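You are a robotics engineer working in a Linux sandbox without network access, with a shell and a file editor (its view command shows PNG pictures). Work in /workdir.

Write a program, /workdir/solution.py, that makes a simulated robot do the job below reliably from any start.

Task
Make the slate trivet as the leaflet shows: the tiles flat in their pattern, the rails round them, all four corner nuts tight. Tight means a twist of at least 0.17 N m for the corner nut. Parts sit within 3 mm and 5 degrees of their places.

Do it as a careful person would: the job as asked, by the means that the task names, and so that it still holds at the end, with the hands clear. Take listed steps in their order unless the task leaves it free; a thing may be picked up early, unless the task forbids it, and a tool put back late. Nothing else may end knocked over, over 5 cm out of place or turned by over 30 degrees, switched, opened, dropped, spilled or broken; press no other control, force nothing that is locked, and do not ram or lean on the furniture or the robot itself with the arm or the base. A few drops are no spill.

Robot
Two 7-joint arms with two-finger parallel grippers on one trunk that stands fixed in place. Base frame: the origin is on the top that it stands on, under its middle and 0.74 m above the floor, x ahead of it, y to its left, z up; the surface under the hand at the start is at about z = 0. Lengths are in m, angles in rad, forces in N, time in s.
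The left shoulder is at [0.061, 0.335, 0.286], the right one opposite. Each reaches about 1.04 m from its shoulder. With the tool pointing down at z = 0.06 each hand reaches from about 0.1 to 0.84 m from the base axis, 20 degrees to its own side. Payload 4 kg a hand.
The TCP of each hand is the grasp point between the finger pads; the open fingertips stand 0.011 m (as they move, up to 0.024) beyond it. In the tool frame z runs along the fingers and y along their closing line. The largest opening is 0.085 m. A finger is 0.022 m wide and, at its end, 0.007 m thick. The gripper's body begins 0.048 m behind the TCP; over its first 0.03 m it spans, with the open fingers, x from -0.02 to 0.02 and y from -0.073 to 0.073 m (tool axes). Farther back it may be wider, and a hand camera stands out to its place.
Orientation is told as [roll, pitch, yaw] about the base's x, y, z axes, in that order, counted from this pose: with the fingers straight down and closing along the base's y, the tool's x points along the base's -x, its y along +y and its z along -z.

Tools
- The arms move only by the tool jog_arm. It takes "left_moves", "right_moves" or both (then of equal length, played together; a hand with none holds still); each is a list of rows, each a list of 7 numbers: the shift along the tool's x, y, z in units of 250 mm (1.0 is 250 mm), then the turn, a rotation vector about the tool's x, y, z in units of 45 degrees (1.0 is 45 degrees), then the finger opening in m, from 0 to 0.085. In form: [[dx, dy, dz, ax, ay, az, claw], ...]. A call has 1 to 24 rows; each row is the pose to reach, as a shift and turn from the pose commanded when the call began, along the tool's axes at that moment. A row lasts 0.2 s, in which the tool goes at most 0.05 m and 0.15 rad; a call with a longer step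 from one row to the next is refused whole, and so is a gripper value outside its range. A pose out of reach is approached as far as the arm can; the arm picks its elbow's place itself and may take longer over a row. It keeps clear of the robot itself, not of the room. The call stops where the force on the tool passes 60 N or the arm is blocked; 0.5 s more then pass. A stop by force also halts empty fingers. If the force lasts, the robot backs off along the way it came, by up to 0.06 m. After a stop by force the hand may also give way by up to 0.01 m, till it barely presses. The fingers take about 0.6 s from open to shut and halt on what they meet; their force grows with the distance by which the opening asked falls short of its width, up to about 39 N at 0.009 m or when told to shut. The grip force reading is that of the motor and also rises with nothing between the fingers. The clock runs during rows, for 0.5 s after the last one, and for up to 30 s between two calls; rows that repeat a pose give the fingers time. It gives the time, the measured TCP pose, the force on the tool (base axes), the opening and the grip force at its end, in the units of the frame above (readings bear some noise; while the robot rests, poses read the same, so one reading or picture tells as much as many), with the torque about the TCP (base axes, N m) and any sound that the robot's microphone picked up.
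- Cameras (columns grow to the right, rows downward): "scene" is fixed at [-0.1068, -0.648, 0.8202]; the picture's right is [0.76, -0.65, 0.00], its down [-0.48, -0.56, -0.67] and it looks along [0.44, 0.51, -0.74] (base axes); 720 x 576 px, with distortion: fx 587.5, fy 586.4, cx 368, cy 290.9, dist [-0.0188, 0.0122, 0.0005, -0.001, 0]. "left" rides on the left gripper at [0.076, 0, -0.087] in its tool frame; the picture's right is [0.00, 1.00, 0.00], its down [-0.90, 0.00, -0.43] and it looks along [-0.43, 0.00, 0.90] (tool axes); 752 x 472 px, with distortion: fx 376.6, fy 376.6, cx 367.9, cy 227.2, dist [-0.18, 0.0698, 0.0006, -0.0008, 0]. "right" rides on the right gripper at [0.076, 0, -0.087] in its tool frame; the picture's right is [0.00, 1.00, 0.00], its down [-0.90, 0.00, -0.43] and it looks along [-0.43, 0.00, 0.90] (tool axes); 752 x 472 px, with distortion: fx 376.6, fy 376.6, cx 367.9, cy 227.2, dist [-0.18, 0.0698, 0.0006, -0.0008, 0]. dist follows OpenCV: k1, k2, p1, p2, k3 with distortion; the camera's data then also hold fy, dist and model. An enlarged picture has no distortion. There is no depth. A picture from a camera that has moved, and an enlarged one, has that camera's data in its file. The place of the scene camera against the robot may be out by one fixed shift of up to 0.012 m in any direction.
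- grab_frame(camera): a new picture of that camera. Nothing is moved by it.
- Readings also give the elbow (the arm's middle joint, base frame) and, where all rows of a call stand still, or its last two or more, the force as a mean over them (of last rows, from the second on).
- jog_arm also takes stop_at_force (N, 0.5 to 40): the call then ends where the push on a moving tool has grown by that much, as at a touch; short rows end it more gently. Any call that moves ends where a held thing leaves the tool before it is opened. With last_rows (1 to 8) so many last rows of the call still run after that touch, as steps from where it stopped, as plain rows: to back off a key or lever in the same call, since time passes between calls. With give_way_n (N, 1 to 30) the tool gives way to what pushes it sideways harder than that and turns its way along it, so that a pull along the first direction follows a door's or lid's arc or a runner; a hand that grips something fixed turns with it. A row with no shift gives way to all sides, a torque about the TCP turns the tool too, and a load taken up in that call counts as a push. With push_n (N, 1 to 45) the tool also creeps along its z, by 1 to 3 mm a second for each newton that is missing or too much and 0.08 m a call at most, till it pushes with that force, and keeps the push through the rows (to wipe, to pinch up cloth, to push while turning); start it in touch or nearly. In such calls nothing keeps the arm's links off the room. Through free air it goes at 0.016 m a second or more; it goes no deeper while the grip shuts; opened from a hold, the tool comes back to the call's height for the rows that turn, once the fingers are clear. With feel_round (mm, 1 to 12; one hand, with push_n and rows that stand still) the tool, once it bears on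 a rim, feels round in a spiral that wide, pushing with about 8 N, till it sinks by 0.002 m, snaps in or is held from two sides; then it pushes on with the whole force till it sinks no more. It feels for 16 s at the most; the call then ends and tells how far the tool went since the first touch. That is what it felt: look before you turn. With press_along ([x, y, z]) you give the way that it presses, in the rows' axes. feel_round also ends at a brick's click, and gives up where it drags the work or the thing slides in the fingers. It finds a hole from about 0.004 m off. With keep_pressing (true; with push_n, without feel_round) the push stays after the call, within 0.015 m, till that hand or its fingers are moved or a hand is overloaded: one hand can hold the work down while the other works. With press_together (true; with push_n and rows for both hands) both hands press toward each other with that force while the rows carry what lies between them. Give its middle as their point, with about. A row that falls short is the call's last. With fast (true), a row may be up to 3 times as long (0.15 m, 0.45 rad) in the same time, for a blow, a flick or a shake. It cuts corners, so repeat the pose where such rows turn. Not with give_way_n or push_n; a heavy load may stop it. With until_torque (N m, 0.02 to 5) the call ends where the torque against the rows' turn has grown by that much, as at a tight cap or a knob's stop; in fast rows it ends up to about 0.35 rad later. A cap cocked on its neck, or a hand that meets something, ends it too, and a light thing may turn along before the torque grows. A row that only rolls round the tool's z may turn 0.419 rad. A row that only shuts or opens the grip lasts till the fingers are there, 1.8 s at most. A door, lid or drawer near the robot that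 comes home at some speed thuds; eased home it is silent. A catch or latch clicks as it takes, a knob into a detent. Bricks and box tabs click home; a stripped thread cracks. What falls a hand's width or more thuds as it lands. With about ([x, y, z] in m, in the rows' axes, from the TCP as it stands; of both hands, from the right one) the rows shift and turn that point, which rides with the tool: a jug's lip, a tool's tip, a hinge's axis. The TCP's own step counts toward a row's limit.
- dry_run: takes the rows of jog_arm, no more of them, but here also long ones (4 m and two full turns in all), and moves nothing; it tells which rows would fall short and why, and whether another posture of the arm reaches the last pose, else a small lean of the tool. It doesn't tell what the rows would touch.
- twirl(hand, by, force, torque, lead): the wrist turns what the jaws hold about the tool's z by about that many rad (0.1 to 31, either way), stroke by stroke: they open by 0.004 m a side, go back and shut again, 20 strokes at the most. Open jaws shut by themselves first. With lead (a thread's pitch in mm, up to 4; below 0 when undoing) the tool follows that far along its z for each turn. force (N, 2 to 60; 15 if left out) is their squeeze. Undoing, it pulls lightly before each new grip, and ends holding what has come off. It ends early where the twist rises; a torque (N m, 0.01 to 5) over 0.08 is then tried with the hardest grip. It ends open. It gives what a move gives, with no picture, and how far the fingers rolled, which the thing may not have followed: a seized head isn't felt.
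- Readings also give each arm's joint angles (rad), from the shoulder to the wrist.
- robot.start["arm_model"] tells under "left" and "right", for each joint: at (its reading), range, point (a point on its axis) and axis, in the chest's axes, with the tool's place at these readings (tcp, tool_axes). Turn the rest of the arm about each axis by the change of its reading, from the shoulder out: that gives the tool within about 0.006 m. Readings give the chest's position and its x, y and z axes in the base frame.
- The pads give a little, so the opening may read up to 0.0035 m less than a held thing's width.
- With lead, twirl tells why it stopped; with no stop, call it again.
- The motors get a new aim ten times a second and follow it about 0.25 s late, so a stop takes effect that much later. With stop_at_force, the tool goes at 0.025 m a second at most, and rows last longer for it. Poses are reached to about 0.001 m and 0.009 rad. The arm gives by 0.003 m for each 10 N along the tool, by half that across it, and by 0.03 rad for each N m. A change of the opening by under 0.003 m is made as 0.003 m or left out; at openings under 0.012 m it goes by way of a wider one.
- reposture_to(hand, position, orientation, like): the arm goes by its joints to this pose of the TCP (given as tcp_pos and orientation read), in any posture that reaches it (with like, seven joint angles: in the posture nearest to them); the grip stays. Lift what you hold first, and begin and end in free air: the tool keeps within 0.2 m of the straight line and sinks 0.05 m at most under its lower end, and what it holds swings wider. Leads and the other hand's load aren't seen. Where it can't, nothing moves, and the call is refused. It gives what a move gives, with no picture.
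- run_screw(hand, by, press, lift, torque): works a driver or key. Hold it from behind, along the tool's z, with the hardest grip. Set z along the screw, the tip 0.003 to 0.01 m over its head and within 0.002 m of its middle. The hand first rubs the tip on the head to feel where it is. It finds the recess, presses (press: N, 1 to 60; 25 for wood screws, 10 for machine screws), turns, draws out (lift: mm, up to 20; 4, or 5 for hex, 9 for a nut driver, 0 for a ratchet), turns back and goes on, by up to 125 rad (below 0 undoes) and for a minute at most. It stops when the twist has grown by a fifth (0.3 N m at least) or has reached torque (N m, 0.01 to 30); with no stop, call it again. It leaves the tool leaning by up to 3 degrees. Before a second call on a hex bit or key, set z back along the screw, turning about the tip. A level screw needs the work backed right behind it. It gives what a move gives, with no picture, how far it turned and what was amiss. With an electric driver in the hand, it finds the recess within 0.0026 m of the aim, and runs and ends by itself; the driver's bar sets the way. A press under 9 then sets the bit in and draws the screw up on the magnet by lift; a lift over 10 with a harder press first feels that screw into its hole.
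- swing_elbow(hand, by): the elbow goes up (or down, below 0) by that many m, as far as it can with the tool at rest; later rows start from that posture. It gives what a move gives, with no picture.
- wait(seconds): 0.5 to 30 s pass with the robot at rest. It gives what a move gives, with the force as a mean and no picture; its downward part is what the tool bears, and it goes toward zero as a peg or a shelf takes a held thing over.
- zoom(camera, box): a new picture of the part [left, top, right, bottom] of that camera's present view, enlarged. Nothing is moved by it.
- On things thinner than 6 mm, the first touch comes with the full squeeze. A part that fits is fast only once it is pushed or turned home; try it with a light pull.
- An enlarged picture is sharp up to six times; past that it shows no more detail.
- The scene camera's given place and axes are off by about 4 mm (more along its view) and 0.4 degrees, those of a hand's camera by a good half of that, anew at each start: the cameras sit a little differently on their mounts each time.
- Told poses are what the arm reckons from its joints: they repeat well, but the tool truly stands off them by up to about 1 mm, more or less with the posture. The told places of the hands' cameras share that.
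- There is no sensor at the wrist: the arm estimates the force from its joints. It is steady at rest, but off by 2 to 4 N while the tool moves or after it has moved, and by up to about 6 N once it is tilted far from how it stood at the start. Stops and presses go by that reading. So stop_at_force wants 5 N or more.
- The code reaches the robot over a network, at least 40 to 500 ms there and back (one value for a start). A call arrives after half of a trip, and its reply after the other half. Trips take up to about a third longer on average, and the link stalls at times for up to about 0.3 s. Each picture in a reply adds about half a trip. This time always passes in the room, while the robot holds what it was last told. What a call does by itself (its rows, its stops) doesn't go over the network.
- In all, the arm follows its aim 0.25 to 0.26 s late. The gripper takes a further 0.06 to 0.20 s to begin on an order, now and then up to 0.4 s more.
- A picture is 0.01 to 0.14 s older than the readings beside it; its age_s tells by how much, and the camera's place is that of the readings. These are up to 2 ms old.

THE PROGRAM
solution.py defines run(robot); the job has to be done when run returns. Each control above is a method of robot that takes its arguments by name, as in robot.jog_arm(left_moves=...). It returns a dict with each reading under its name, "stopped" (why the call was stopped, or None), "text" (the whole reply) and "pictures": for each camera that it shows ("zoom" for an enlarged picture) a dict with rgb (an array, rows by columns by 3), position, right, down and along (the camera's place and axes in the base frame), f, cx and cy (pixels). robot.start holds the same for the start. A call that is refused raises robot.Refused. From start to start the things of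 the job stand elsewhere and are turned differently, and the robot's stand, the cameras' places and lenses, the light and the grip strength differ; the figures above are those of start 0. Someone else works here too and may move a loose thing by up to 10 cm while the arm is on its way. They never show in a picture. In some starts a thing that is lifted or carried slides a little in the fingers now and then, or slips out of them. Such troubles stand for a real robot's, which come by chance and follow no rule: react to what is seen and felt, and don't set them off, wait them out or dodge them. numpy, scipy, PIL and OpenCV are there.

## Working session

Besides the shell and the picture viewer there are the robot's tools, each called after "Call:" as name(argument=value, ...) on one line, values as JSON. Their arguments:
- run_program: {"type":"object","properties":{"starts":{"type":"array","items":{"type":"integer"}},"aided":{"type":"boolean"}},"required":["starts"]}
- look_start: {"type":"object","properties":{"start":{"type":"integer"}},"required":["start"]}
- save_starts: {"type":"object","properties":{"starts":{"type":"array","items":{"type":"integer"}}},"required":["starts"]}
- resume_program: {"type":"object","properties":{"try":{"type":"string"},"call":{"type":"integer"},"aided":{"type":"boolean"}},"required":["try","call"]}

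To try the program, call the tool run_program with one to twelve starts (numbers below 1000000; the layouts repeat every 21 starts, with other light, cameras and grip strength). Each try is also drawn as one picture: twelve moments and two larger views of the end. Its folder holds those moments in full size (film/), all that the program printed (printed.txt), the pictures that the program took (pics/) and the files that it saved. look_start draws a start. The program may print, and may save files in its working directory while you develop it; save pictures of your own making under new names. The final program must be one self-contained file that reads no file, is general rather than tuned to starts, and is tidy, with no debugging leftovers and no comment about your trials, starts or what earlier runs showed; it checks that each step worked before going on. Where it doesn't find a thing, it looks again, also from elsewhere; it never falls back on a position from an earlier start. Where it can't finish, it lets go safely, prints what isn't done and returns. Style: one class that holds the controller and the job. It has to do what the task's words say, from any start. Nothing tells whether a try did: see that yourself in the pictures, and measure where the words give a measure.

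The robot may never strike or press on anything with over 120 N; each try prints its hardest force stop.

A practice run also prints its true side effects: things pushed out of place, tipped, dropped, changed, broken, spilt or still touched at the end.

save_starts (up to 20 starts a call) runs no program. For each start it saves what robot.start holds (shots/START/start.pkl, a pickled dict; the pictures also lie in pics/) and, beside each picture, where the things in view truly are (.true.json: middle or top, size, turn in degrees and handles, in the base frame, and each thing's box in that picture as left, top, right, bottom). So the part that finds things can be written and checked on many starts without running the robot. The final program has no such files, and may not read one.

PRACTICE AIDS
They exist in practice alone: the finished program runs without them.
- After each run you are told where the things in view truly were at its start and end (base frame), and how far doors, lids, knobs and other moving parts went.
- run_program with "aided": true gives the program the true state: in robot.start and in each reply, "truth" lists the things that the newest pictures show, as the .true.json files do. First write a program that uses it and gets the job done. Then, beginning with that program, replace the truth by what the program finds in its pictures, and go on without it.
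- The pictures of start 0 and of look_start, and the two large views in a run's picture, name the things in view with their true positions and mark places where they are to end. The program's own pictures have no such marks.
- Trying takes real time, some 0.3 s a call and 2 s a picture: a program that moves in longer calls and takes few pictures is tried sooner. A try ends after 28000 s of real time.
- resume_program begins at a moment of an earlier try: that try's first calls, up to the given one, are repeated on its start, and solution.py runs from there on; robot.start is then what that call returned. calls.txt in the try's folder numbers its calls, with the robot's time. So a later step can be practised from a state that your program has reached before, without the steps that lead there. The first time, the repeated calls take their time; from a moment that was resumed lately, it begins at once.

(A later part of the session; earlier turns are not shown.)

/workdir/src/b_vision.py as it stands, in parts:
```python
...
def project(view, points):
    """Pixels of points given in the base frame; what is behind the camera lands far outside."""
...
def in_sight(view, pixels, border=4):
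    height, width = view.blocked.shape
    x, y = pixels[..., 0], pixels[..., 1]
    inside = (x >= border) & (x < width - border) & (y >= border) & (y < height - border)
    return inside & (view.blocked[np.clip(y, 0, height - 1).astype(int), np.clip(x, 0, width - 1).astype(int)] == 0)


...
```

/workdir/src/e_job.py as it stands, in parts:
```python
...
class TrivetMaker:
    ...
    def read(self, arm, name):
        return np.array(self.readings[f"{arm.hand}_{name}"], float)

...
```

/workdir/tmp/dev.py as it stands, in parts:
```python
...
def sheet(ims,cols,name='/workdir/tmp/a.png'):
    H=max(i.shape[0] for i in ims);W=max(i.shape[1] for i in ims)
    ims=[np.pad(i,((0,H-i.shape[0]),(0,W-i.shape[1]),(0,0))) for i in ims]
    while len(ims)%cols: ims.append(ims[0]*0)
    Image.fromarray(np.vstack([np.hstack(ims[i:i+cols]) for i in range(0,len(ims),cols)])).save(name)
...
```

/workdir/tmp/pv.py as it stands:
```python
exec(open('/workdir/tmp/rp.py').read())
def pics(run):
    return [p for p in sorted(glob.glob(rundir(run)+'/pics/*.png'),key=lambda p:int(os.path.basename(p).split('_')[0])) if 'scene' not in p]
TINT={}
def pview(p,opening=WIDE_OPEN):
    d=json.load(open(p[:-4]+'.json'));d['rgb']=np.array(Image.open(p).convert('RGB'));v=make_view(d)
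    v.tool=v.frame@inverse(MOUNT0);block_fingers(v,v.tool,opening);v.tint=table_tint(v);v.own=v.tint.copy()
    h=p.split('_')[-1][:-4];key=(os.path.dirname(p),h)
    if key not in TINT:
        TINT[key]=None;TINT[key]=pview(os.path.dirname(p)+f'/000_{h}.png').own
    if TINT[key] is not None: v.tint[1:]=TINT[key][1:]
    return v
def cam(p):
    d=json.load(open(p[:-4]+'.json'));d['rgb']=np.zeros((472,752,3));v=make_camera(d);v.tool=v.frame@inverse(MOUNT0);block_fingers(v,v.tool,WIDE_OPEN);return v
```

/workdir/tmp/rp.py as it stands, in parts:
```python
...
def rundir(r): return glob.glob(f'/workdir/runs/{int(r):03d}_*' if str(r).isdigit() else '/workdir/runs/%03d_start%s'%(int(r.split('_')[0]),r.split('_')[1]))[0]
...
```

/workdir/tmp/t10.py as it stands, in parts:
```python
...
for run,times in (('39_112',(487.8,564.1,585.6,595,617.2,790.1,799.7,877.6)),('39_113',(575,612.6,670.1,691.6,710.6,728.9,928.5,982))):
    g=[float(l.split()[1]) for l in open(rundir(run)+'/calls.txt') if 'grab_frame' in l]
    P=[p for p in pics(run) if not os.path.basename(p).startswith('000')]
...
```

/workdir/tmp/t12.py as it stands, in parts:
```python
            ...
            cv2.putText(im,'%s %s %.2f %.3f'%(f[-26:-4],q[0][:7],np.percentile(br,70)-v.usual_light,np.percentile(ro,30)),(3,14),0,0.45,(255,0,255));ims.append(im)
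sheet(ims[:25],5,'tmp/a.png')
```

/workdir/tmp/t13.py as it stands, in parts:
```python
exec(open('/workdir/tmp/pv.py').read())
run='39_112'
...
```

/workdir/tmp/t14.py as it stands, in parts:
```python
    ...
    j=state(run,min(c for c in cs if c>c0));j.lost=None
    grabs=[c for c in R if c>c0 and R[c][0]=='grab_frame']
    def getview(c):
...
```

```bash
cd /workdir && ls runs/040_start124/film | head -20; cat > tmp/t15.py <<'E'
exec(open('/workdir/tmp/pv.py').read())
run='40_124';P=np.array([0.308,0.169,0.028]);ims=[]
g=[float(l.split()[1]) for l in open(rundir(run)+'/calls.txt') if 'grab_frame' in l]
F=[p for p in pics(run) if not os.path.basename(p).startswith('000')]
n=0
for t,p in zip(g,F):
    if t<707: continue
    c=cam(p);u=project(c,P)
    if not in_sight(c,u,30): continue
    d=np.linalg.norm(c.frame[:3,3]-P)
    n+=1
    if d>0.42 and n>3: continue
    im=np.array(Image.open(p).convert('RGB'));u=u.astype(int);r=int(30/d)
    im=np.pad(im,((300,300),(300,300),(0,0)))[u[1]+300-r:u[1]+300+r,u[0]+300-r:u[0]+300+r];im=cv2.resize(im,(300,300),interpolation=cv2.INTER_CUBIC)
    cv2.putText(im,'%s t%.0f d%.2f'%(os.path.basename(p)[:6],t,d),(3,14),0,0.5,(255,0,255));ims.append(im)
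print(n,len(ims));sheet(ims[:24],6,'tmp/a.png')
E
python tmp/t15.py
```

```text
00_0s.png
01_87s.png
02_191s.png
03_375s.png
04_713s.png
05_984s.png
06_1362s.png
07_1872s.png
08_2566s.png
09_3003s.png
10_3507s.png
11_3927s.png
54 36
```

View /workdir/tmp/a.png

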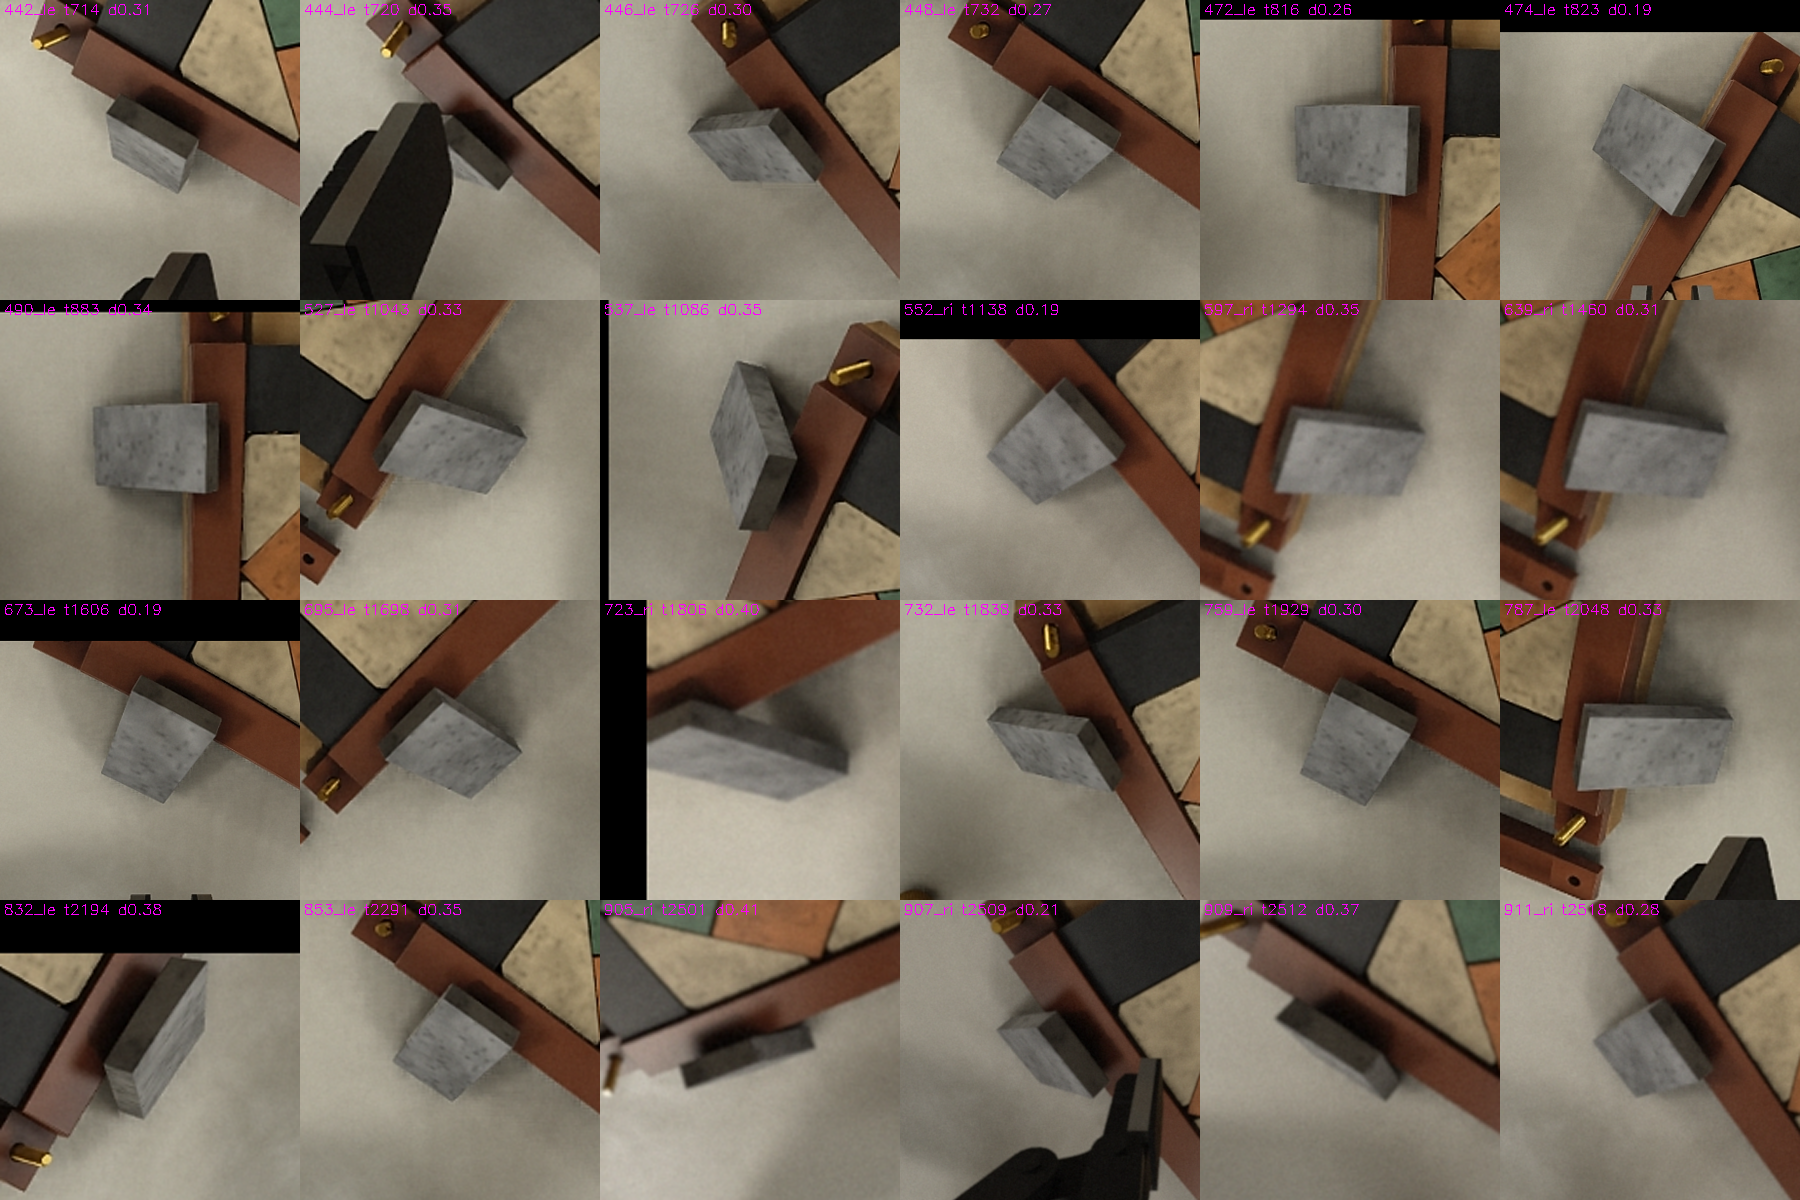

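```bash
cd /workdir && ls tmp/*.py | tr '\n' ' '; grep -l "known \[" tmp/*.py; grep -l 'known {' tmp/*.py; f=$(grep -l 'f"known' tmp/*.py | head -1); echo $f; cat $f | head -90
```

```text
tmp/an1.py tmp/an2.py tmp/an3.py tmp/ba.py tmp/bl.py tmp/col.py tmp/col2.py tmp/collect.py tmp/crops.py tmp/cs.py tmp/dev.py tmp/devflip.py tmp/devrails.py tmp/devrun.py tmp/devstand.py tmp/dr.py tmp/e2.py tmp/e3.py tmp/e_27.py tmp/e_cand.py tmp/e_cand2.py tmp/e_cand3.py tmp/e_cr.py tmp/e_cr2.py tmp/e_cr3.py tmp/e_dr.py tmp/e_far.py tmp/e_feel.py tmp/e_fp.py tmp/e_insp.py tmp/e_load.py tmp/e_m.py tmp/e_nut.py tmp/e_nut2.py tmp/e_nut3.py tmp/e_nut4.py tmp/e_park.py tmp/e_room.py tmp/e_rt.py tmp/e_scene.py tmp/e_sh.py tmp/e_sh2.py tmp/e_site.py tmp/e_spot.py tmp/e_sr.py tmp/e_sr2.py tmp/e_stray.py tmp/e_stray2.py tmp/e_stray3.py tmp/e_tip.py tmp/e_tol.py tmp/e_way.py tmp/e_x.py tmp/ed.py tmp/enderr.py tmp/enderr2.py tmp/ev.py tmp/evs.py tmp/exp_q.py tmp/f1.py tmp/f2.py tmp/f3.py tmp/f4.py tmp/f5.py tmp/fa.py tmp/feat.py tmp/fm.py tmp/g1.py tmp/geo.py tmp/harvest.py tmp/harvest2.py tmp/hue.py tmp/i1.py tmp/i2.py tmp/i3.py tmp/i4.py tmp/ins.py tmp/k1.py tmp/k2.py tmp/k3.py tmp/lay.py tmp/leaf.py tmp/leaf2.py tmp/mast.py tmp/mock.py tmp/mos.py tmp/mount.py tmp/mv.py tmp/mv2.py tmp/mv3.py tmp/mv4.py tmp/mv5.py tmp/mv6.py tmp/mv7.py tmp/mv8.py tmp/nh.py tmp/nt.py tmp/nt2.py tmp/ov.py tmp/p1.py tmp/p2.py tmp/p3.py tmp/p4.py tmp/probe_sol.py tmp/probe_up.py tmp/pv.py tmp/rp.py tmp/sheet.py tmp/solution_039.py tmp/solution_040.py tmp/st.py tmp/t1.py tmp/t10.py tmp/t11.py tmp/t12.py tmp/t13.py tmp/t14.py tmp/t15.py tmp/t2.py tmp/t3.py tmp/t4.py tmp/t5.py tmp/t6.py tmp/t7.py tmp/t8.py tmp/t9.py tmp/th.py tmp/tr.py tmp/tw.py tmp/v1.py tmp/v2.py tmp/vw.py tmp/why.py tmp/why2.py tmp/why3.py tmp/x.py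 tmp/devflip.py
tmp/devstand.py
tmp/devflip.py
exec(open('/workdir/tmp/devrun.py').read().split("def run(robot)")[0])


class Flip(Dev):
    def nut_pick(self):
        seats = self.steps[-1]
        parts = [self.known("nut")[-1]]
        plan = self.plan_pick(parts, seats) or self.plan_pick(parts, seats, True)
        self.pick(plan)
        return plan.arm

    def spoil(self, arm, quarters):
        load, sites = arm.load, self.free_places(arm.load.name, 40)
        load.grip = pose(yaw=-heading(load.grip @ TOOL_DOWN)) @ load.grip
        sites = sites[outside(placed(BOARD.body, self.board), sites[:, :3, 3]) > 0.11]
        sites = sites[[min(outside(s, f[:3, 3]) for s in self.clutter()) > 0.055 for f in sites]]
        leaning = [load.grip] + [pose(z=0.025) @ tilted(TURNING_TILT - turn) for turn in np.linspace(0, np.pi / 2, 4)]
        self.take_to_table(arm, sites[self.easiest([arm], sites @ np.array(leaning)[:, None], NUT_WIDTH + 0.01)[1]])
        for b, a in [(0.009, 0.0127), (0.0127, 0.005)][:quarters]:
            part = self.let_go(arm, levelled(self.tool(arm) @ inverse(arm.load.grip), 0))
            self.snap(arm)
            x, z = 0.0015 + FINGER_HALF * np.array([np.cos(TURNING_TILT), np.sin(TURNING_TILT)]) - (a, b)
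            tool = pose(x, 0, z) @ tilted(TURNING_TILT) @ pose(z=-tip_length(NUT_WIDTH))
            before, after = pose(z=b) @ tool, pose(z=a) @ QUARTER_TURN @ tool
            self.lift(arm, 0.006)
            self.grasp(arm, part, before, 0.004, 0.006)
            self.snap(arm)
            arm.load.grip = after @ inverse(before) @ arm.load.grip
            self.lift(arm, 0.03)
            self.set_down(arm, part.frame)
            self.snap(arm)
        part = self.let_go(arm, levelled(self.tool(arm) @ inverse(arm.load.grip), 0))
        self.lift(arm, LOOK_HEIGHT)
        self.snap(arm)
        if self.round != 1:
            self.forget(part)
            self.lost = part
        self.say(f"spoiled {quarters} at {part.frame[:3, 3]} yaw {heading(part.frame)}")

    def advance(self):
        if not any(arm.load for arm in self.arms) and not self.lost and all(p.name == "nut" for p in self.known("nut")) and self.fixed:
            self.fixed = False
            self.round += 1
            self.checkpoint()
            arm = self.nut_pick()
            if not arm.load:
                self.fixed = True
                return
            return self.spoil(arm, 1 + self.round % 2)
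        self.say(f"known {[(p.name, p.frame[:3, 3].round(4), round(float(heading(p.frame)), 2)) for p in self.known('nut') if p.name != 'nut']}")
        return super().advance()

    def turn_upright(self, arm, site):
        super().turn_upright(arm, site)
        self.say("turned upright")
        self.fixed = True
        self.count_fixed += 1

    def check_load(self, arm, view):
        super().check_load(arm, view)
        self.say(f"in hand: {arm.load.name}")
        if arm.load.name == "nut":
            raise RuntimeError("NOT SEEN AS UPTURNED")

    def plan_pick(self, parts, seats, table=False):
        return super().plan_pick([self.known("nut")[-1]], seats, table)

    def work(self):
        self.find_room()
        self.prepare()
        self.round, self.fixed, self.count_fixed = 0, True, 0
        for seat in self.seats:
            seat.done = seat.name != "nut"
        try:
            self.persist(self.advance, lambda: self.count_fixed >= 4, 6)
        except RuntimeError as e:
            self.say(e)
        self.take_stock()


def run(robot):
    Flip(robot).work()
```

```bash
cd /workdir && cmp solution.py tmp/solution_040.py && echo same && wc -l solution.py && diff -r src src_bak_040 && echo srcsame
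```

```text
same
2394 solution.py
srcsame
```

```bash
cd /workdir && sed -n 1,330p solution.py
```

```text
"""Assemble the slate trivet of the leaflet with two arms and their hand cameras."""
import itertools
from contextlib import suppress
from types import SimpleNamespace as Item

import cv2
import numpy as np
from scipy import ndimage
from scipy.linalg import eigvalsh
from scipy.optimize import least_squares, linprog
from scipy.spatial import Delaunay
from scipy.spatial.distance import cdist
from scipy.spatial.transform import Rotation

HANDS = ("left", "right")
TURN = 2 * np.pi

# The kit (m). Board axes: x along its length, origin in the middle of its top.
BOARD_LENGTH, BOARD_WIDTH, BOARD_HEIGHT, SLAB_HEIGHT = 0.276, 0.192, 0.020, 0.0163
FIELD_X, FIELD_Y = 0.112, 0.070
STUD_X, STUD_Y, STUD_HEIGHT, STUD_RADIUS, STUD_PLAY = 0.125, 0.083, 0.029, 0.003, 0.0007
TILE_HEIGHT, TILE_INSET = 0.012, 0.0007
RAIL_WIDTH, RAIL_HEIGHT, LAP_LENGTH, HOLE_RADIUS = 0.026, 0.016, 0.0265, 0.0037
NUT_RADIUS, NUT_HEAD, NUT_COLLAR, COLLAR_RADIUS, BORE_RADIUS = 0.0127, 0.010, 0.004, 0.0075, 0.0033
NUT_HEIGHT, NUT_WIDTH, THREAD_LENGTH, THREAD_PITCH = NUT_HEAD + NUT_COLLAR, 0.024, 0.006, 0.001
BEVEL = 0.00015
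PAGE_WIDTH, PAGE_HEIGHT, PAGE_LEAN, STAND_DEPTH = 0.420, 0.306, 0.51, 0.2
SHELF_DEPTH, SHELF_HEIGHT = 0.185, 0.63
PAGE_DRAWINGS = list(itertools.product((-0.134, 0, 0.134), (0.046, 0.131, 0.218)))

# The robot (m, rad).
WIDE_OPEN, DRAG_OPENING, PUSH_OPENING, FINGER_HALF, HAND_LENGTH = 0.085, 0.014, 0.03, 0.011, 0.310
ROW_SHIFT, ROW_TURN, MOST_ROWS = 0.04, 0.13, 24
ROW_UNITS = np.repeat([0.25, np.pi / 4], 3)
TOOL_DOWN = np.diag([-1.0, 1.0, -1.0, 1.0])
TRAVEL_HEIGHT, TURNING_TILT = 0.062, 1.0
TILTS = (0, 0.25, -0.25, 0.5, -0.5, 0.7, -0.7, 0.9, 1.1)


# ---------------------------------------------------------------- poses

def pose(x=0.0, y=0.0, z=0.0, yaw=0.0):
    c, s = np.cos(yaw), np.sin(yaw)
    return np.array([[c, -s, 0, x], [s, c, 0, y], [0, 0, 1, z], [0, 0, 0, 1.0]])


def screw(six):
    """The pose with this shift and rotation vector."""
    out = np.eye(4)
    out[:3, :3] = Rotation.from_rotvec(six[3:]).as_matrix()
    out[:3, 3] = six[:3]
    return out


def unscrew(frame):
    return np.r_[frame[:3, 3], Rotation.from_matrix(frame[:3, :3]).as_rotvec()]


def inverse(frame):
    out = np.eye(4)
    out[:3, :3] = frame[:3, :3].T
    out[:3, 3] = -frame[:3, :3].T @ frame[:3, 3]
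    return out


def carry(frame, points):
    return np.asarray(points) @ frame[:3, :3].T + frame[:3, 3]


def heading(frame):
    return np.arctan2(frame[1, 0], frame[0, 0])


def wrap(angle, period=TURN):
    return (angle + period / 2) % period - period / 2


def unit(vectors):
    return vectors / np.maximum(np.linalg.norm(vectors, axis=-1, keepdims=True), 1e-12)


def levelled(frame, z=None):
    return pose(frame[0, 3], frame[1, 3], frame[2, 3] if z is None else z, heading(frame))


def raised(frame, by):
    return pose(z=by) @ frame


def drawn_back(tools, by):
    return tools @ pose(z=-by)


def askew(frame):
    return frame[2, 2] < np.cos(0.06)


def tilted(angle):
    """A tool that points down, tipped about its closing line toward its camera's side."""
    return TOOL_DOWN @ screw([0, 0, 0, 0, angle, 0])


# ---------------------------------------------------------------- shapes

EDGE, LINE, RIM = range(3)
UP, DOWN = np.array([0, 0, 1.0]), np.array([0, 0, -1.0])
QUARTER_TURN = screw([0, 0, 0, 0, -np.pi / 2, 0])


def rectangle(x0, x1, y0, y1):
    return np.array([[x0, y0], [x1, y0], [x1, y1], [x0, y1]], float)


def circle(x, y, radius, corners):
    angles = np.arange(corners) * TURN / corners
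    return np.c_[x + radius * np.cos(angles), y + radius * np.sin(angles)]


def prism(outline, bottom, top):
    """A convex solid over a counter-clockwise outline, with its bounding planes."""
    along = unit(np.roll(outline, -1, 0) - outline)
    outward = np.c_[along[:, 1], -along[:, 0], np.zeros(len(along))]
    normals = np.vstack([outward, [0, 0, 1], [0, 0, -1]])
    offsets = np.r_[(outward[:, :2] * outline).sum(1), top, -bottom]
    corners = np.vstack([np.c_[outline, np.full(len(outline), z)] for z in (bottom, top)])
    return Item(outline=outline, bottom=bottom, top=top, normals=normals, offsets=offsets, corners=corners)


def placed(solid, frame):
    normals = solid.normals @ frame[:3, :3].T
    return Item(normals=normals, offsets=solid.offsets + normals @ frame[:3, 3], corners=carry(frame, solid.corners))


def outside(solid, points):
    """How far points are outside a convex solid at least (below 0 inside)."""
    return (points @ solid.normals.T - solid.offsets).max(-1)


def hides(solid, points, eye, grow=0.0):
    """Which lines of sight from the points to the eye pass through the solid."""
    near = points @ solid.normals.T - solid.offsets - grow
    far = solid.normals @ eye - solid.offsets - grow
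    crossing = near / np.where(np.abs(near - far) < 1e-12, 1e-12, near - far)
    enter = np.where((near > 0) & (far <= 0), crossing, 0).max(1)
    leave = np.where((near <= 0) & (far > 0), crossing, 1).min(1)
    return (enter < leave) & ~((near > 0) & (far > 0)).any(1)


def gaps(solids, others, shifts=np.zeros((1, 3))):
    """The least gap between solids and others for each shift (below 0 if they overlap); headroom counts fourfold."""
    least, reach = np.full(len(shifts), 0.05), np.abs(shifts).max() * 1.5 + 0.05
    for solid, other in itertools.product(solids, others):
        normals = np.vstack([other.normals, -solid.normals])
        normals = normals * np.where(np.abs(normals[:, 2:]) > 0.99, 4, 1)
        apart = (solid.corners @ normals.T).min(0) - (other.corners @ normals.T).max(0)
        if apart.max() < reach:
            least = np.minimum(least, (apart + shifts @ normals.T).max(1))
    return least


def free_ways(solid, others, shifts):
    """Along which shifts a solid slides without running into others."""
    free = np.ones(len(shifts), bool)
    for other in others:
        allowed = min(0.0, gaps([solid], [other])[0]) - 0.0002
        for share in (0.03, 0.1, 0.2, 0.35, 0.5, 0.65, 0.8, 1.0):
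            free &= gaps([solid], [other], share * shifts) > allowed
    return free


def level_grid(reach, step):
    steps = np.arange(-round(reach / step), round(reach / step) + 1) * step
    return np.dstack(np.meshgrid(steps, steps, [0.0])).reshape(-1, 3)


def strokes(a, b, spacing, face, other, role, trim=0.0012):
    """Short pieces of the edge a-b between two faces: middle, direction, half length, normals, role."""
    a, b = np.array([a, b], float) - BEVEL * (face + other) * (role == EDGE)
    length = np.linalg.norm(b - a)
    trim = min(trim, 0.15 * length)
    count = max(1, int(round((length - 2 * trim) / spacing)))
    half = (length - 2 * trim) / count / 2
    along = (b - a) / length
    return [np.r_[a + along * (trim + (2 * k + 1) * half), along, half, face, other, role] for k in range(count)]


def shape(solids, spacing, extra=(), uprights=True, plain=False):
    """Solids together with the pieces of their edges that lie on the outside; a plain shape has one even colour."""
    rows = []
    for solid in solids:
        count = len(solid.outline)
        own = []
        for k in range(count):
            a, b, side = solid.outline[k], solid.outline[(k + 1) % count], solid.normals[k]
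            own += strokes([*a, solid.top], [*b, solid.top], spacing, UP, side, EDGE)
            own += strokes([*a, solid.bottom], [*b, solid.bottom], spacing, DOWN, side, EDGE)
            if uprights:
                own += strokes([*b, solid.bottom], [*b, solid.top], 0.02, solid.normals[(k + 1) % count], side, EDGE)
        rows += [row for row in own if all(outside(other, row[:3]) > 2 * BEVEL for other in solids if other is not solid)]
    widest = max(solids, key=lambda solid: np.ptp(solid.outline[:, 0]))
    return Item(solids=solids, edges=np.array(rows + list(extra)), outline=widest.outline, top=solids[-1].top,
                body=prism(widest.outline, solids[0].bottom, solids[-1].top), plain=plain)


def joined(pieces):
    """One model out of several, each given with its pose."""
    edges, solids = [], []
    for model, frame in pieces:
        rows = model.edges.copy()
        rows[:, :3] = carry(frame, rows[:, :3])
        for first in (3, 7, 10):
            rows[:, first:first + 3] = rows[:, first:first + 3] @ frame[:3, :3].T
        edges.append(rows)
        solids += [placed(solid, frame) for solid in model.solids]
    return Item(edges=np.vstack(edges), solids=solids, plain=False)


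def rim(x, y, z, radius):
    ring = circle(x, y, radius / np.cos(np.pi / 12), 12)
    return [row for a, b in zip(ring, np.roll(ring, -1, 0)) for row in strokes([*a, z], [*b, z], 1, UP, UP, RIM, 0.0003)]


def rail_shape(length, lap_on_top):
    half, side, middle = length / 2, RAIL_WIDTH / 2, length / 2 - LAP_LENGTH
    low, high = (0, RAIL_HEIGHT / 2), (RAIL_HEIGHT / 2, RAIL_HEIGHT)
    whole, inner = rectangle(-half, half, -side, side), rectangle(-middle, middle, -side, side)
    solids = [prism(inner if lap_on_top else whole, *low), prism(whole if lap_on_top else inner, *high)]
    top = RAIL_HEIGHT if lap_on_top else RAIL_HEIGHT / 2
    return shape(solids, 0.007, rim(half - side, 0, top, HOLE_RADIUS) + rim(side - half, 0, top, HOLE_RADIUS))


def nut_shape(bottom):
    """A nut's head at this height, with the mouth of its bore: on the head, or on the collar of an upturned one."""
    head = prism(circle(0, 0, NUT_RADIUS, 24), bottom, bottom + NUT_HEAD)
    return shape([head], 1, rim(0, 0, NUT_HEIGHT, BORE_RADIUS), uprights=False)


def tipped_nut_shape():
    """A nut that stands on its rim, its collar toward -x."""
    half = NUT_HEAD / 2
    collar, head = prism(circle(0, 0, COLLAR_RADIUS, 12), half, half + NUT_COLLAR), prism(circle(0, 0, NUT_RADIUS, 24), -half, half)
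    nut = joined([(shape([head, collar], 1), pose(z=NUT_RADIUS) @ QUARTER_TURN)])
    model = shape([prism(rectangle(-half - NUT_COLLAR, half, -NUT_RADIUS, NUT_RADIUS), 0, 1.5 * NUT_RADIUS)], 1)
    model.edges, model.solids = nut.edges, [prism(rectangle(-half, half, -half, half), 0, BEVEL)] + nut.solids
    return model


def standing_shape(tile, side):
    """A tile that stands on one of its sides, its faces toward x; a pointed one has its outline and top below the point."""
    normal, half = tile.body.normals[side], TILE_HEIGHT / 2
    frame = pose(-half, 0, tile.body.offsets[side])
    frame[:3, :3] = UP, np.cross(UP, normal), -normal
    model = joined([(tile, frame)])
    solid = model.solids[0]
    (_, left, _), (_, right, height) = solid.corners.min(0), solid.corners.max(0)
    model.top = 0.6 * height if tile is CORNER else height
    line, foot = np.linspace((0, left, model.top), (0, right, model.top)), rectangle(-half, half, left, right)
    model.outline = rectangle(-half, half, *line[outside(solid, line) < BEVEL][[0, -1], 1])
    model.body, model.solids = prism(foot, 0, height), [prism(foot, 0, BEVEL), solid]
    return model


def board_shape():
    a, h = FIELD_Y, FIELD_Y / 2
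    lines = [((a, 0), (h, h)), ((h, h), (0, a)), ((0, a), (-h, h)), ((-h, h), (-a, 0)), ((0, 0), (h, h)),
             ((0, 0), (-h, h)), ((a, 0), (a, a)), ((a, 0), (a, -a)), ((a, 0), (FIELD_X, 0))]
    marks = [row for sign in (1, -1) for p, q in np.array(lines) * sign
             for row in strokes([*p, 0], [*q, 0], 0.007, UP, UP, LINE, 0.004)]
    slab = prism(rectangle(-BOARD_LENGTH / 2, BOARD_LENGTH / 2, -BOARD_WIDTH / 2, BOARD_WIDTH / 2), -SLAB_HEIGHT, 0)
    return shape([slab], 0.010, marks)


def page_shape():
    xs, ys = np.linspace(-0.201, 0.201, 4), np.linspace(0.007, 0.2735, 4)
    lines = [((x, ys[0]), (x, ys[-1])) for x in xs] + [((xs[0], y), (xs[-1], y)) for y in ys]
    rows = [row for p, q in lines for row in strokes([*p, 0], [*q, 0], 0.02, UP, UP, LINE)]
    return Item(edges=np.array(rows), solids=[], plain=False)


SQUARE_HALF = FIELD_Y / np.sqrt(8) - TILE_INSET
END_HALF_X, END_HALF_Y = (FIELD_X - FIELD_Y) / 2 - TILE_INSET, FIELD_Y / 2 - TILE_INSET
CORNER_LEG, CORNER_CLIP = FIELD_Y - TILE_INSET * (2 + np.sqrt(2)), 0.004
CORNER_MIDDLE = CORNER_LEG / 3
CORNER_OUTLINE = np.array([[CORNER_CLIP, 0], [CORNER_LEG - CORNER_CLIP, 0], [CORNER_LEG - CORNER_CLIP, CORNER_CLIP],
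                           [CORNER_CLIP, CORNER_LEG - CORNER_CLIP], [0, CORNER_LEG - CORNER_CLIP],
                           [0, CORNER_CLIP]]) - CORNER_MIDDLE
SQUARE, END, CORNER = (shape([prism(outline, 0, TILE_HEIGHT)], 0.006, plain=True) for outline in (
    rectangle(-SQUARE_HALF, SQUARE_HALF, -SQUARE_HALF, SQUARE_HALF),
    rectangle(-END_HALF_X, END_HALF_X, -END_HALF_Y, END_HALF_Y), CORNER_OUTLINE))
NUT, BOARD, PAGE = nut_shape(NUT_COLLAR), board_shape(), page_shape()
STUDS = [prism(circle(x, y, STUD_RADIUS, 8), 0, STUD_HEIGHT) for x in (STUD_X, -STUD_X) for y in (STUD_Y, -STUD_Y)]
FRAMED_BOARD = prism(BOARD.outline, -BOARD_HEIGHT, RAIL_HEIGHT)
PAGE_MOUNTING = screw([0, 0, 0.003, np.pi / 2 - PAGE_LEAN, 0, 0])
PAGE_TOP = PAGE_HEIGHT * PAGE_MOUNTING[1:3, 1]
LEAFLET = placed(prism(np.array([[0, 0], [STAND_DEPTH, 0], PAGE_TOP + (0.004, 0), PAGE_TOP]),
                       -PAGE_WIDTH / 2, PAGE_WIDTH / 2), np.eye(4)[[2, 0, 1, 3]])
WALL = prism(rectangle(-3, 3, 0, 1), -1, 3)


def kind(model, period, width, grips, tips=0.002, tilt=0.5, release=0.0005, touches=((0, 0),)):
    """A kind of part.

    period: the turn after which it looks the same (0 for a round one); width: the opening that holds it;
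    grips: x, y and yaw of the fingers on it; tips: their height over its bottom; tilt: how far the tool may lean
    when it lays the part; release: how high over its seat it is let go; touches: where fingertips can drag it.
    """
    return Item(shape=model, period=period, width=width, grips=grips, tips=tips, tilt=tilt, release=release,
                touches=touches)


# A rail is held so that the camera looks down on the hole at one end.
CORNER_GRIP = (CORNER_LEG + CORNER_CLIP) / 4 - CORNER_MIDDLE
SQUARE_KIND = kind(SQUARE, np.pi / 2, 2 * SQUARE_HALF, [(0, 0, 0)])
END_KIND = kind(END, np.pi, 2 * END_HALF_X, [(0, 0, np.pi / 2)])
KINDS = {
    "long rail": kind(rail_shape(BOARD_LENGTH, False), np.pi, RAIL_WIDTH, [(-0.06, 0, 0)], 0.005, 0.25, 0.002,
                      [(0, 0), (0.09, 0), (-0.09, 0)]),
    "short rail": kind(rail_shape(BOARD_WIDTH, True), np.pi, RAIL_WIDTH, [(-0.01, 0, 0)], 0.008, 0.0, 0.0055,
                       [(0, 0), (0.06, 0), (-0.06, 0)]),
    "orange tile": SQUARE_KIND,
    "green tile": SQUARE_KIND,
    "beige tile": kind(CORNER, TURN, (CORNER_LEG - CORNER_CLIP) / np.sqrt(2),
                       [(CORNER_GRIP, CORNER_GRIP, yaw) for yaw in (0.75 * np.pi, -0.25 * np.pi)],
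                       touches=[(-0.0025, -0.0025)]),
    "grey tile": END_KIND,
    "black tile": END_KIND,
    "nut": kind(NUT, 0.0, NUT_WIDTH, [(0, 0, 0)], tilt=0.0, release=THREAD_LENGTH),
    "upturned nut": kind(nut_shape(0), 0.0, NUT_WIDTH, [(0, 0, 0)], tilt=0.0),
    "tipped nut": kind(tipped_nut_shape(), TURN, NUT_WIDTH, [(0, 0, 0)], 0.004, 0.0),
}
```

```bash
cd /workdir && sed -n 330,460p solution.py; ls runs | tail -20
```

```text
}
# A nut that has fallen may lie in any of these ways, a quarter turn apart; each with the height of its head's middle.
NUT_LIES = {"upturned nut": NUT_HEAD / 2, "tipped nut": NUT_RADIUS, "nut": NUT_COLLAR + NUT_HEAD / 2}
# A tile that has fallen may stand on a side: for each kind, the sides of its outline that differ.
SIDES = {"orange tile": [0], "green tile": [0], "beige tile": [0, 2], "grey tile": [0, 1], "black tile": [0, 1]}
STANDING = {f"{name} on side {side}": kind(standing_shape(KINDS[name].shape, side), TURN, TILE_HEIGHT, [])
            for name, sides in SIDES.items() for side in sides}
KINDS.update(STANDING)


def family(name):
    return "nut" if name in NUT_LIES else name.split(" on ")[0]


def leaflet_steps():
    """The leaflet's steps in their order, each with the seats of its parts in board axes."""
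    corner, half, end = FIELD_Y - TILE_INSET - CORNER_MIDDLE, FIELD_Y / 2, (FIELD_X + FIELD_Y) / 2
    steps = [[("long rail", pose(0, STUD_Y))],
             [("orange tile", pose(0, half, 0, np.pi / 4))],
             [("green tile", pose(half, 0, 0, np.pi / 4))],
             [("beige tile", pose(corner, corner, 0, np.pi)), ("beige tile", pose(corner, -corner, 0, np.pi / 2))],
             [("black tile", pose(end, half))],
             [("grey tile", pose(end, -half))],
             [("short rail", pose(STUD_X, 0, 0, np.pi / 2))],
             [("nut", pose(STUD_X, y, RAIL_HEIGHT)) for y in (STUD_Y, -STUD_Y)]]
    return [[empty_seat(name, pose(yaw=turn) @ place) for turn in (0, np.pi) for name, place in step] for step in steps]


def empty_seat(name, place):
    """A part's place and the pose that is aimed at; how it was laid, and how often that was redone or has failed.

    End tiles are first laid clear of the short rails, and the first of a pair against the long rail to leave room.
    """
    aside = {"black tile": pose(-0.0005, 0.001), "grey tile": pose(-0.0005)}.get(name, pose())
    return Item(name=name, place=place, frame=place @ aside, laid=None, done=False, rounds=0, failures=0)


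def loose_part(name, frame):
    """A part that lies about, how far away it was last seen from, and how often it has been slid or reached for."""
    return Item(name=name, frame=frame, distance=np.inf, slides=0, reaches=0, pressed=False)


def body(name, frame):
    return placed(KINDS[name].shape.body, frame)


def resting(name, frame, solids, margin):
    """How a part at this place comes to rest on the table and on solids; its underside counts wider by the margin."""
    underside = KINDS[name].shape.solids[0]
    points = level_grid(np.abs(underside.outline).max() + 0.004, 0.002)
    points = points[outside(prism(underside.outline, -1, 1), points) < margin]
    feet, heights = carry(levelled(frame, 0), points), np.zeros(len(points))
    for solid in solids:
        upward = solid.normals[:, 2] > 0.1
        tops = ((solid.offsets[upward] - feet @ solid.normals[upward].T) / solid.normals[upward, 2]).min(1)
        heights = np.maximum(heights, tops * (outside(solid, feet + np.outer(tops, UP)) < 1e-6))
    along, across, z = linprog(UP, -points - UP, -heights, bounds=(None, None)).x
    return levelled(frame, z) @ screw([0, 0, 0, np.arctan(across), -np.arctan(along), 0])


def nearest_turn(name, frame, reference):
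    """Of a part's poses that look the same, the one that is turned most like the reference."""
    period, turn = KINDS[name].period, heading(inverse(frame) @ reference)
    return frame @ pose(yaw=turn - wrap(turn, period) if period else turn)


def like_turns(name):
    """The turns after which a part looks the same."""
    return np.array([pose(yaw=turn) for turn in np.arange(0, TURN - 0.01, KINDS[name].period or TURN / 16)])


def ways_to_hold(name, most_tilt):
    """Tool poses in a part's axes: one row for each way to hold it, with all its turns that look the same."""
    sort = KINDS[name]
    return np.array([[turn @ pose(x, y, sort.tips, yaw)
                      @ pose(-FINGER_HALF * np.sin(np.clip(tilt, -0.55, 0.55)), 0, FINGER_HALF * abs(np.sin(tilt)))
                      @ tilted(tilt) @ pose(z=-tip_length(sort.width)) for turn in like_turns(name)]
                     for x, y, yaw in sort.grips for tilt in TILTS if abs(tilt) <= most_tilt])


def quarter_turn(name):
    """How a nut lies after a quarter turn, and the tool's poses in its axes before and after, the fingers clear of the table."""
    lies = list(NUT_LIES)
    turned = lies[lies.index(name) + 1]
    before, after = NUT_LIES[name], NUT_LIES[turned]
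    x, z = 0.0015 + FINGER_HALF * np.array([np.cos(TURNING_TILT), np.sin(TURNING_TILT)]) - (after, before)
    tool = pose(x, 0, z) @ tilted(TURNING_TILT) @ pose(z=-tip_length(NUT_WIDTH))
    return turned, pose(z=before) @ tool, pose(z=after) @ QUARTER_TURN @ tool


def tip_length(opening):
    """How far the fingertips stand beyond the TCP: they swing on links."""
    return 0.0243 - 0.0574 * (1 - np.sqrt(1 - (opening / 0.1148 - 0.1) ** 2))


def finger_solids(tool, opening):
    """Pad and holder of each finger."""
    tip, solids = tip_length(opening), []
    for sign in (1, -1):
        for half, inner, outer, front in ((FINGER_HALF, 0, 0.007, tip), (0.0072, 0.007, 0.0132, tip - 0.006)):
            y0, y1 = sorted((sign * (opening / 2 + inner), sign * (opening / 2 + outer)))
            solids.append(placed(prism(rectangle(-half, half, y0, y1), tip - 0.038, front), tool))
    return solids


# ---------------------------------------------------------------- pictures

# Tones are the logs of brightness, of red over blue and of red over green.
TONE_MIX = np.array([[1 / 3, 1, 1], [1 / 3, 0, -1], [1 / 3, -1, 0]], np.float32)
STEP = 0.5


def make_camera(picture):
    """The camera of a picture, with a mask for what is hidden from it."""
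    frame = pose(*picture["position"])
    frame[:3, :3] = Rotation.from_matrix(np.transpose([picture["right"], picture["down"], picture["along"]])).as_matrix()
    return Item(frame=frame, blocked=np.zeros(np.shape(picture["rgb"])[:2], np.uint8),
                focal=np.array([picture["f"], picture.get("fy", picture["f"])], float),
                centre=np.array([picture["cx"], picture["cy"]], float),
                dist=np.array(picture.get("dist", np.zeros(5)), float))


def make_view(picture):
    """A picture with its camera."""
    rgb = np.asarray(picture["rgb"], np.float32) + 12
    return Item(**vars(make_camera(picture)), light=rgb ** 1.8, tones=np.log(rgb) @ TONE_MIX)


def project(view, points):
    """Pixels of points given in the base frame; what is behind the camera lands far outside."""
    local = (points - view.frame[:3, 3]) @ view.frame[:3, :3]
039_start109
039_start110
039_start111
039_start112
039_start113
039_start114
039_start115
039_start116
040_start117
040_start118
040_start119
040_start120
040_start121
040_start122
040_start123
040_start124
040_start125
040_start126
040_start133
040_start134
```

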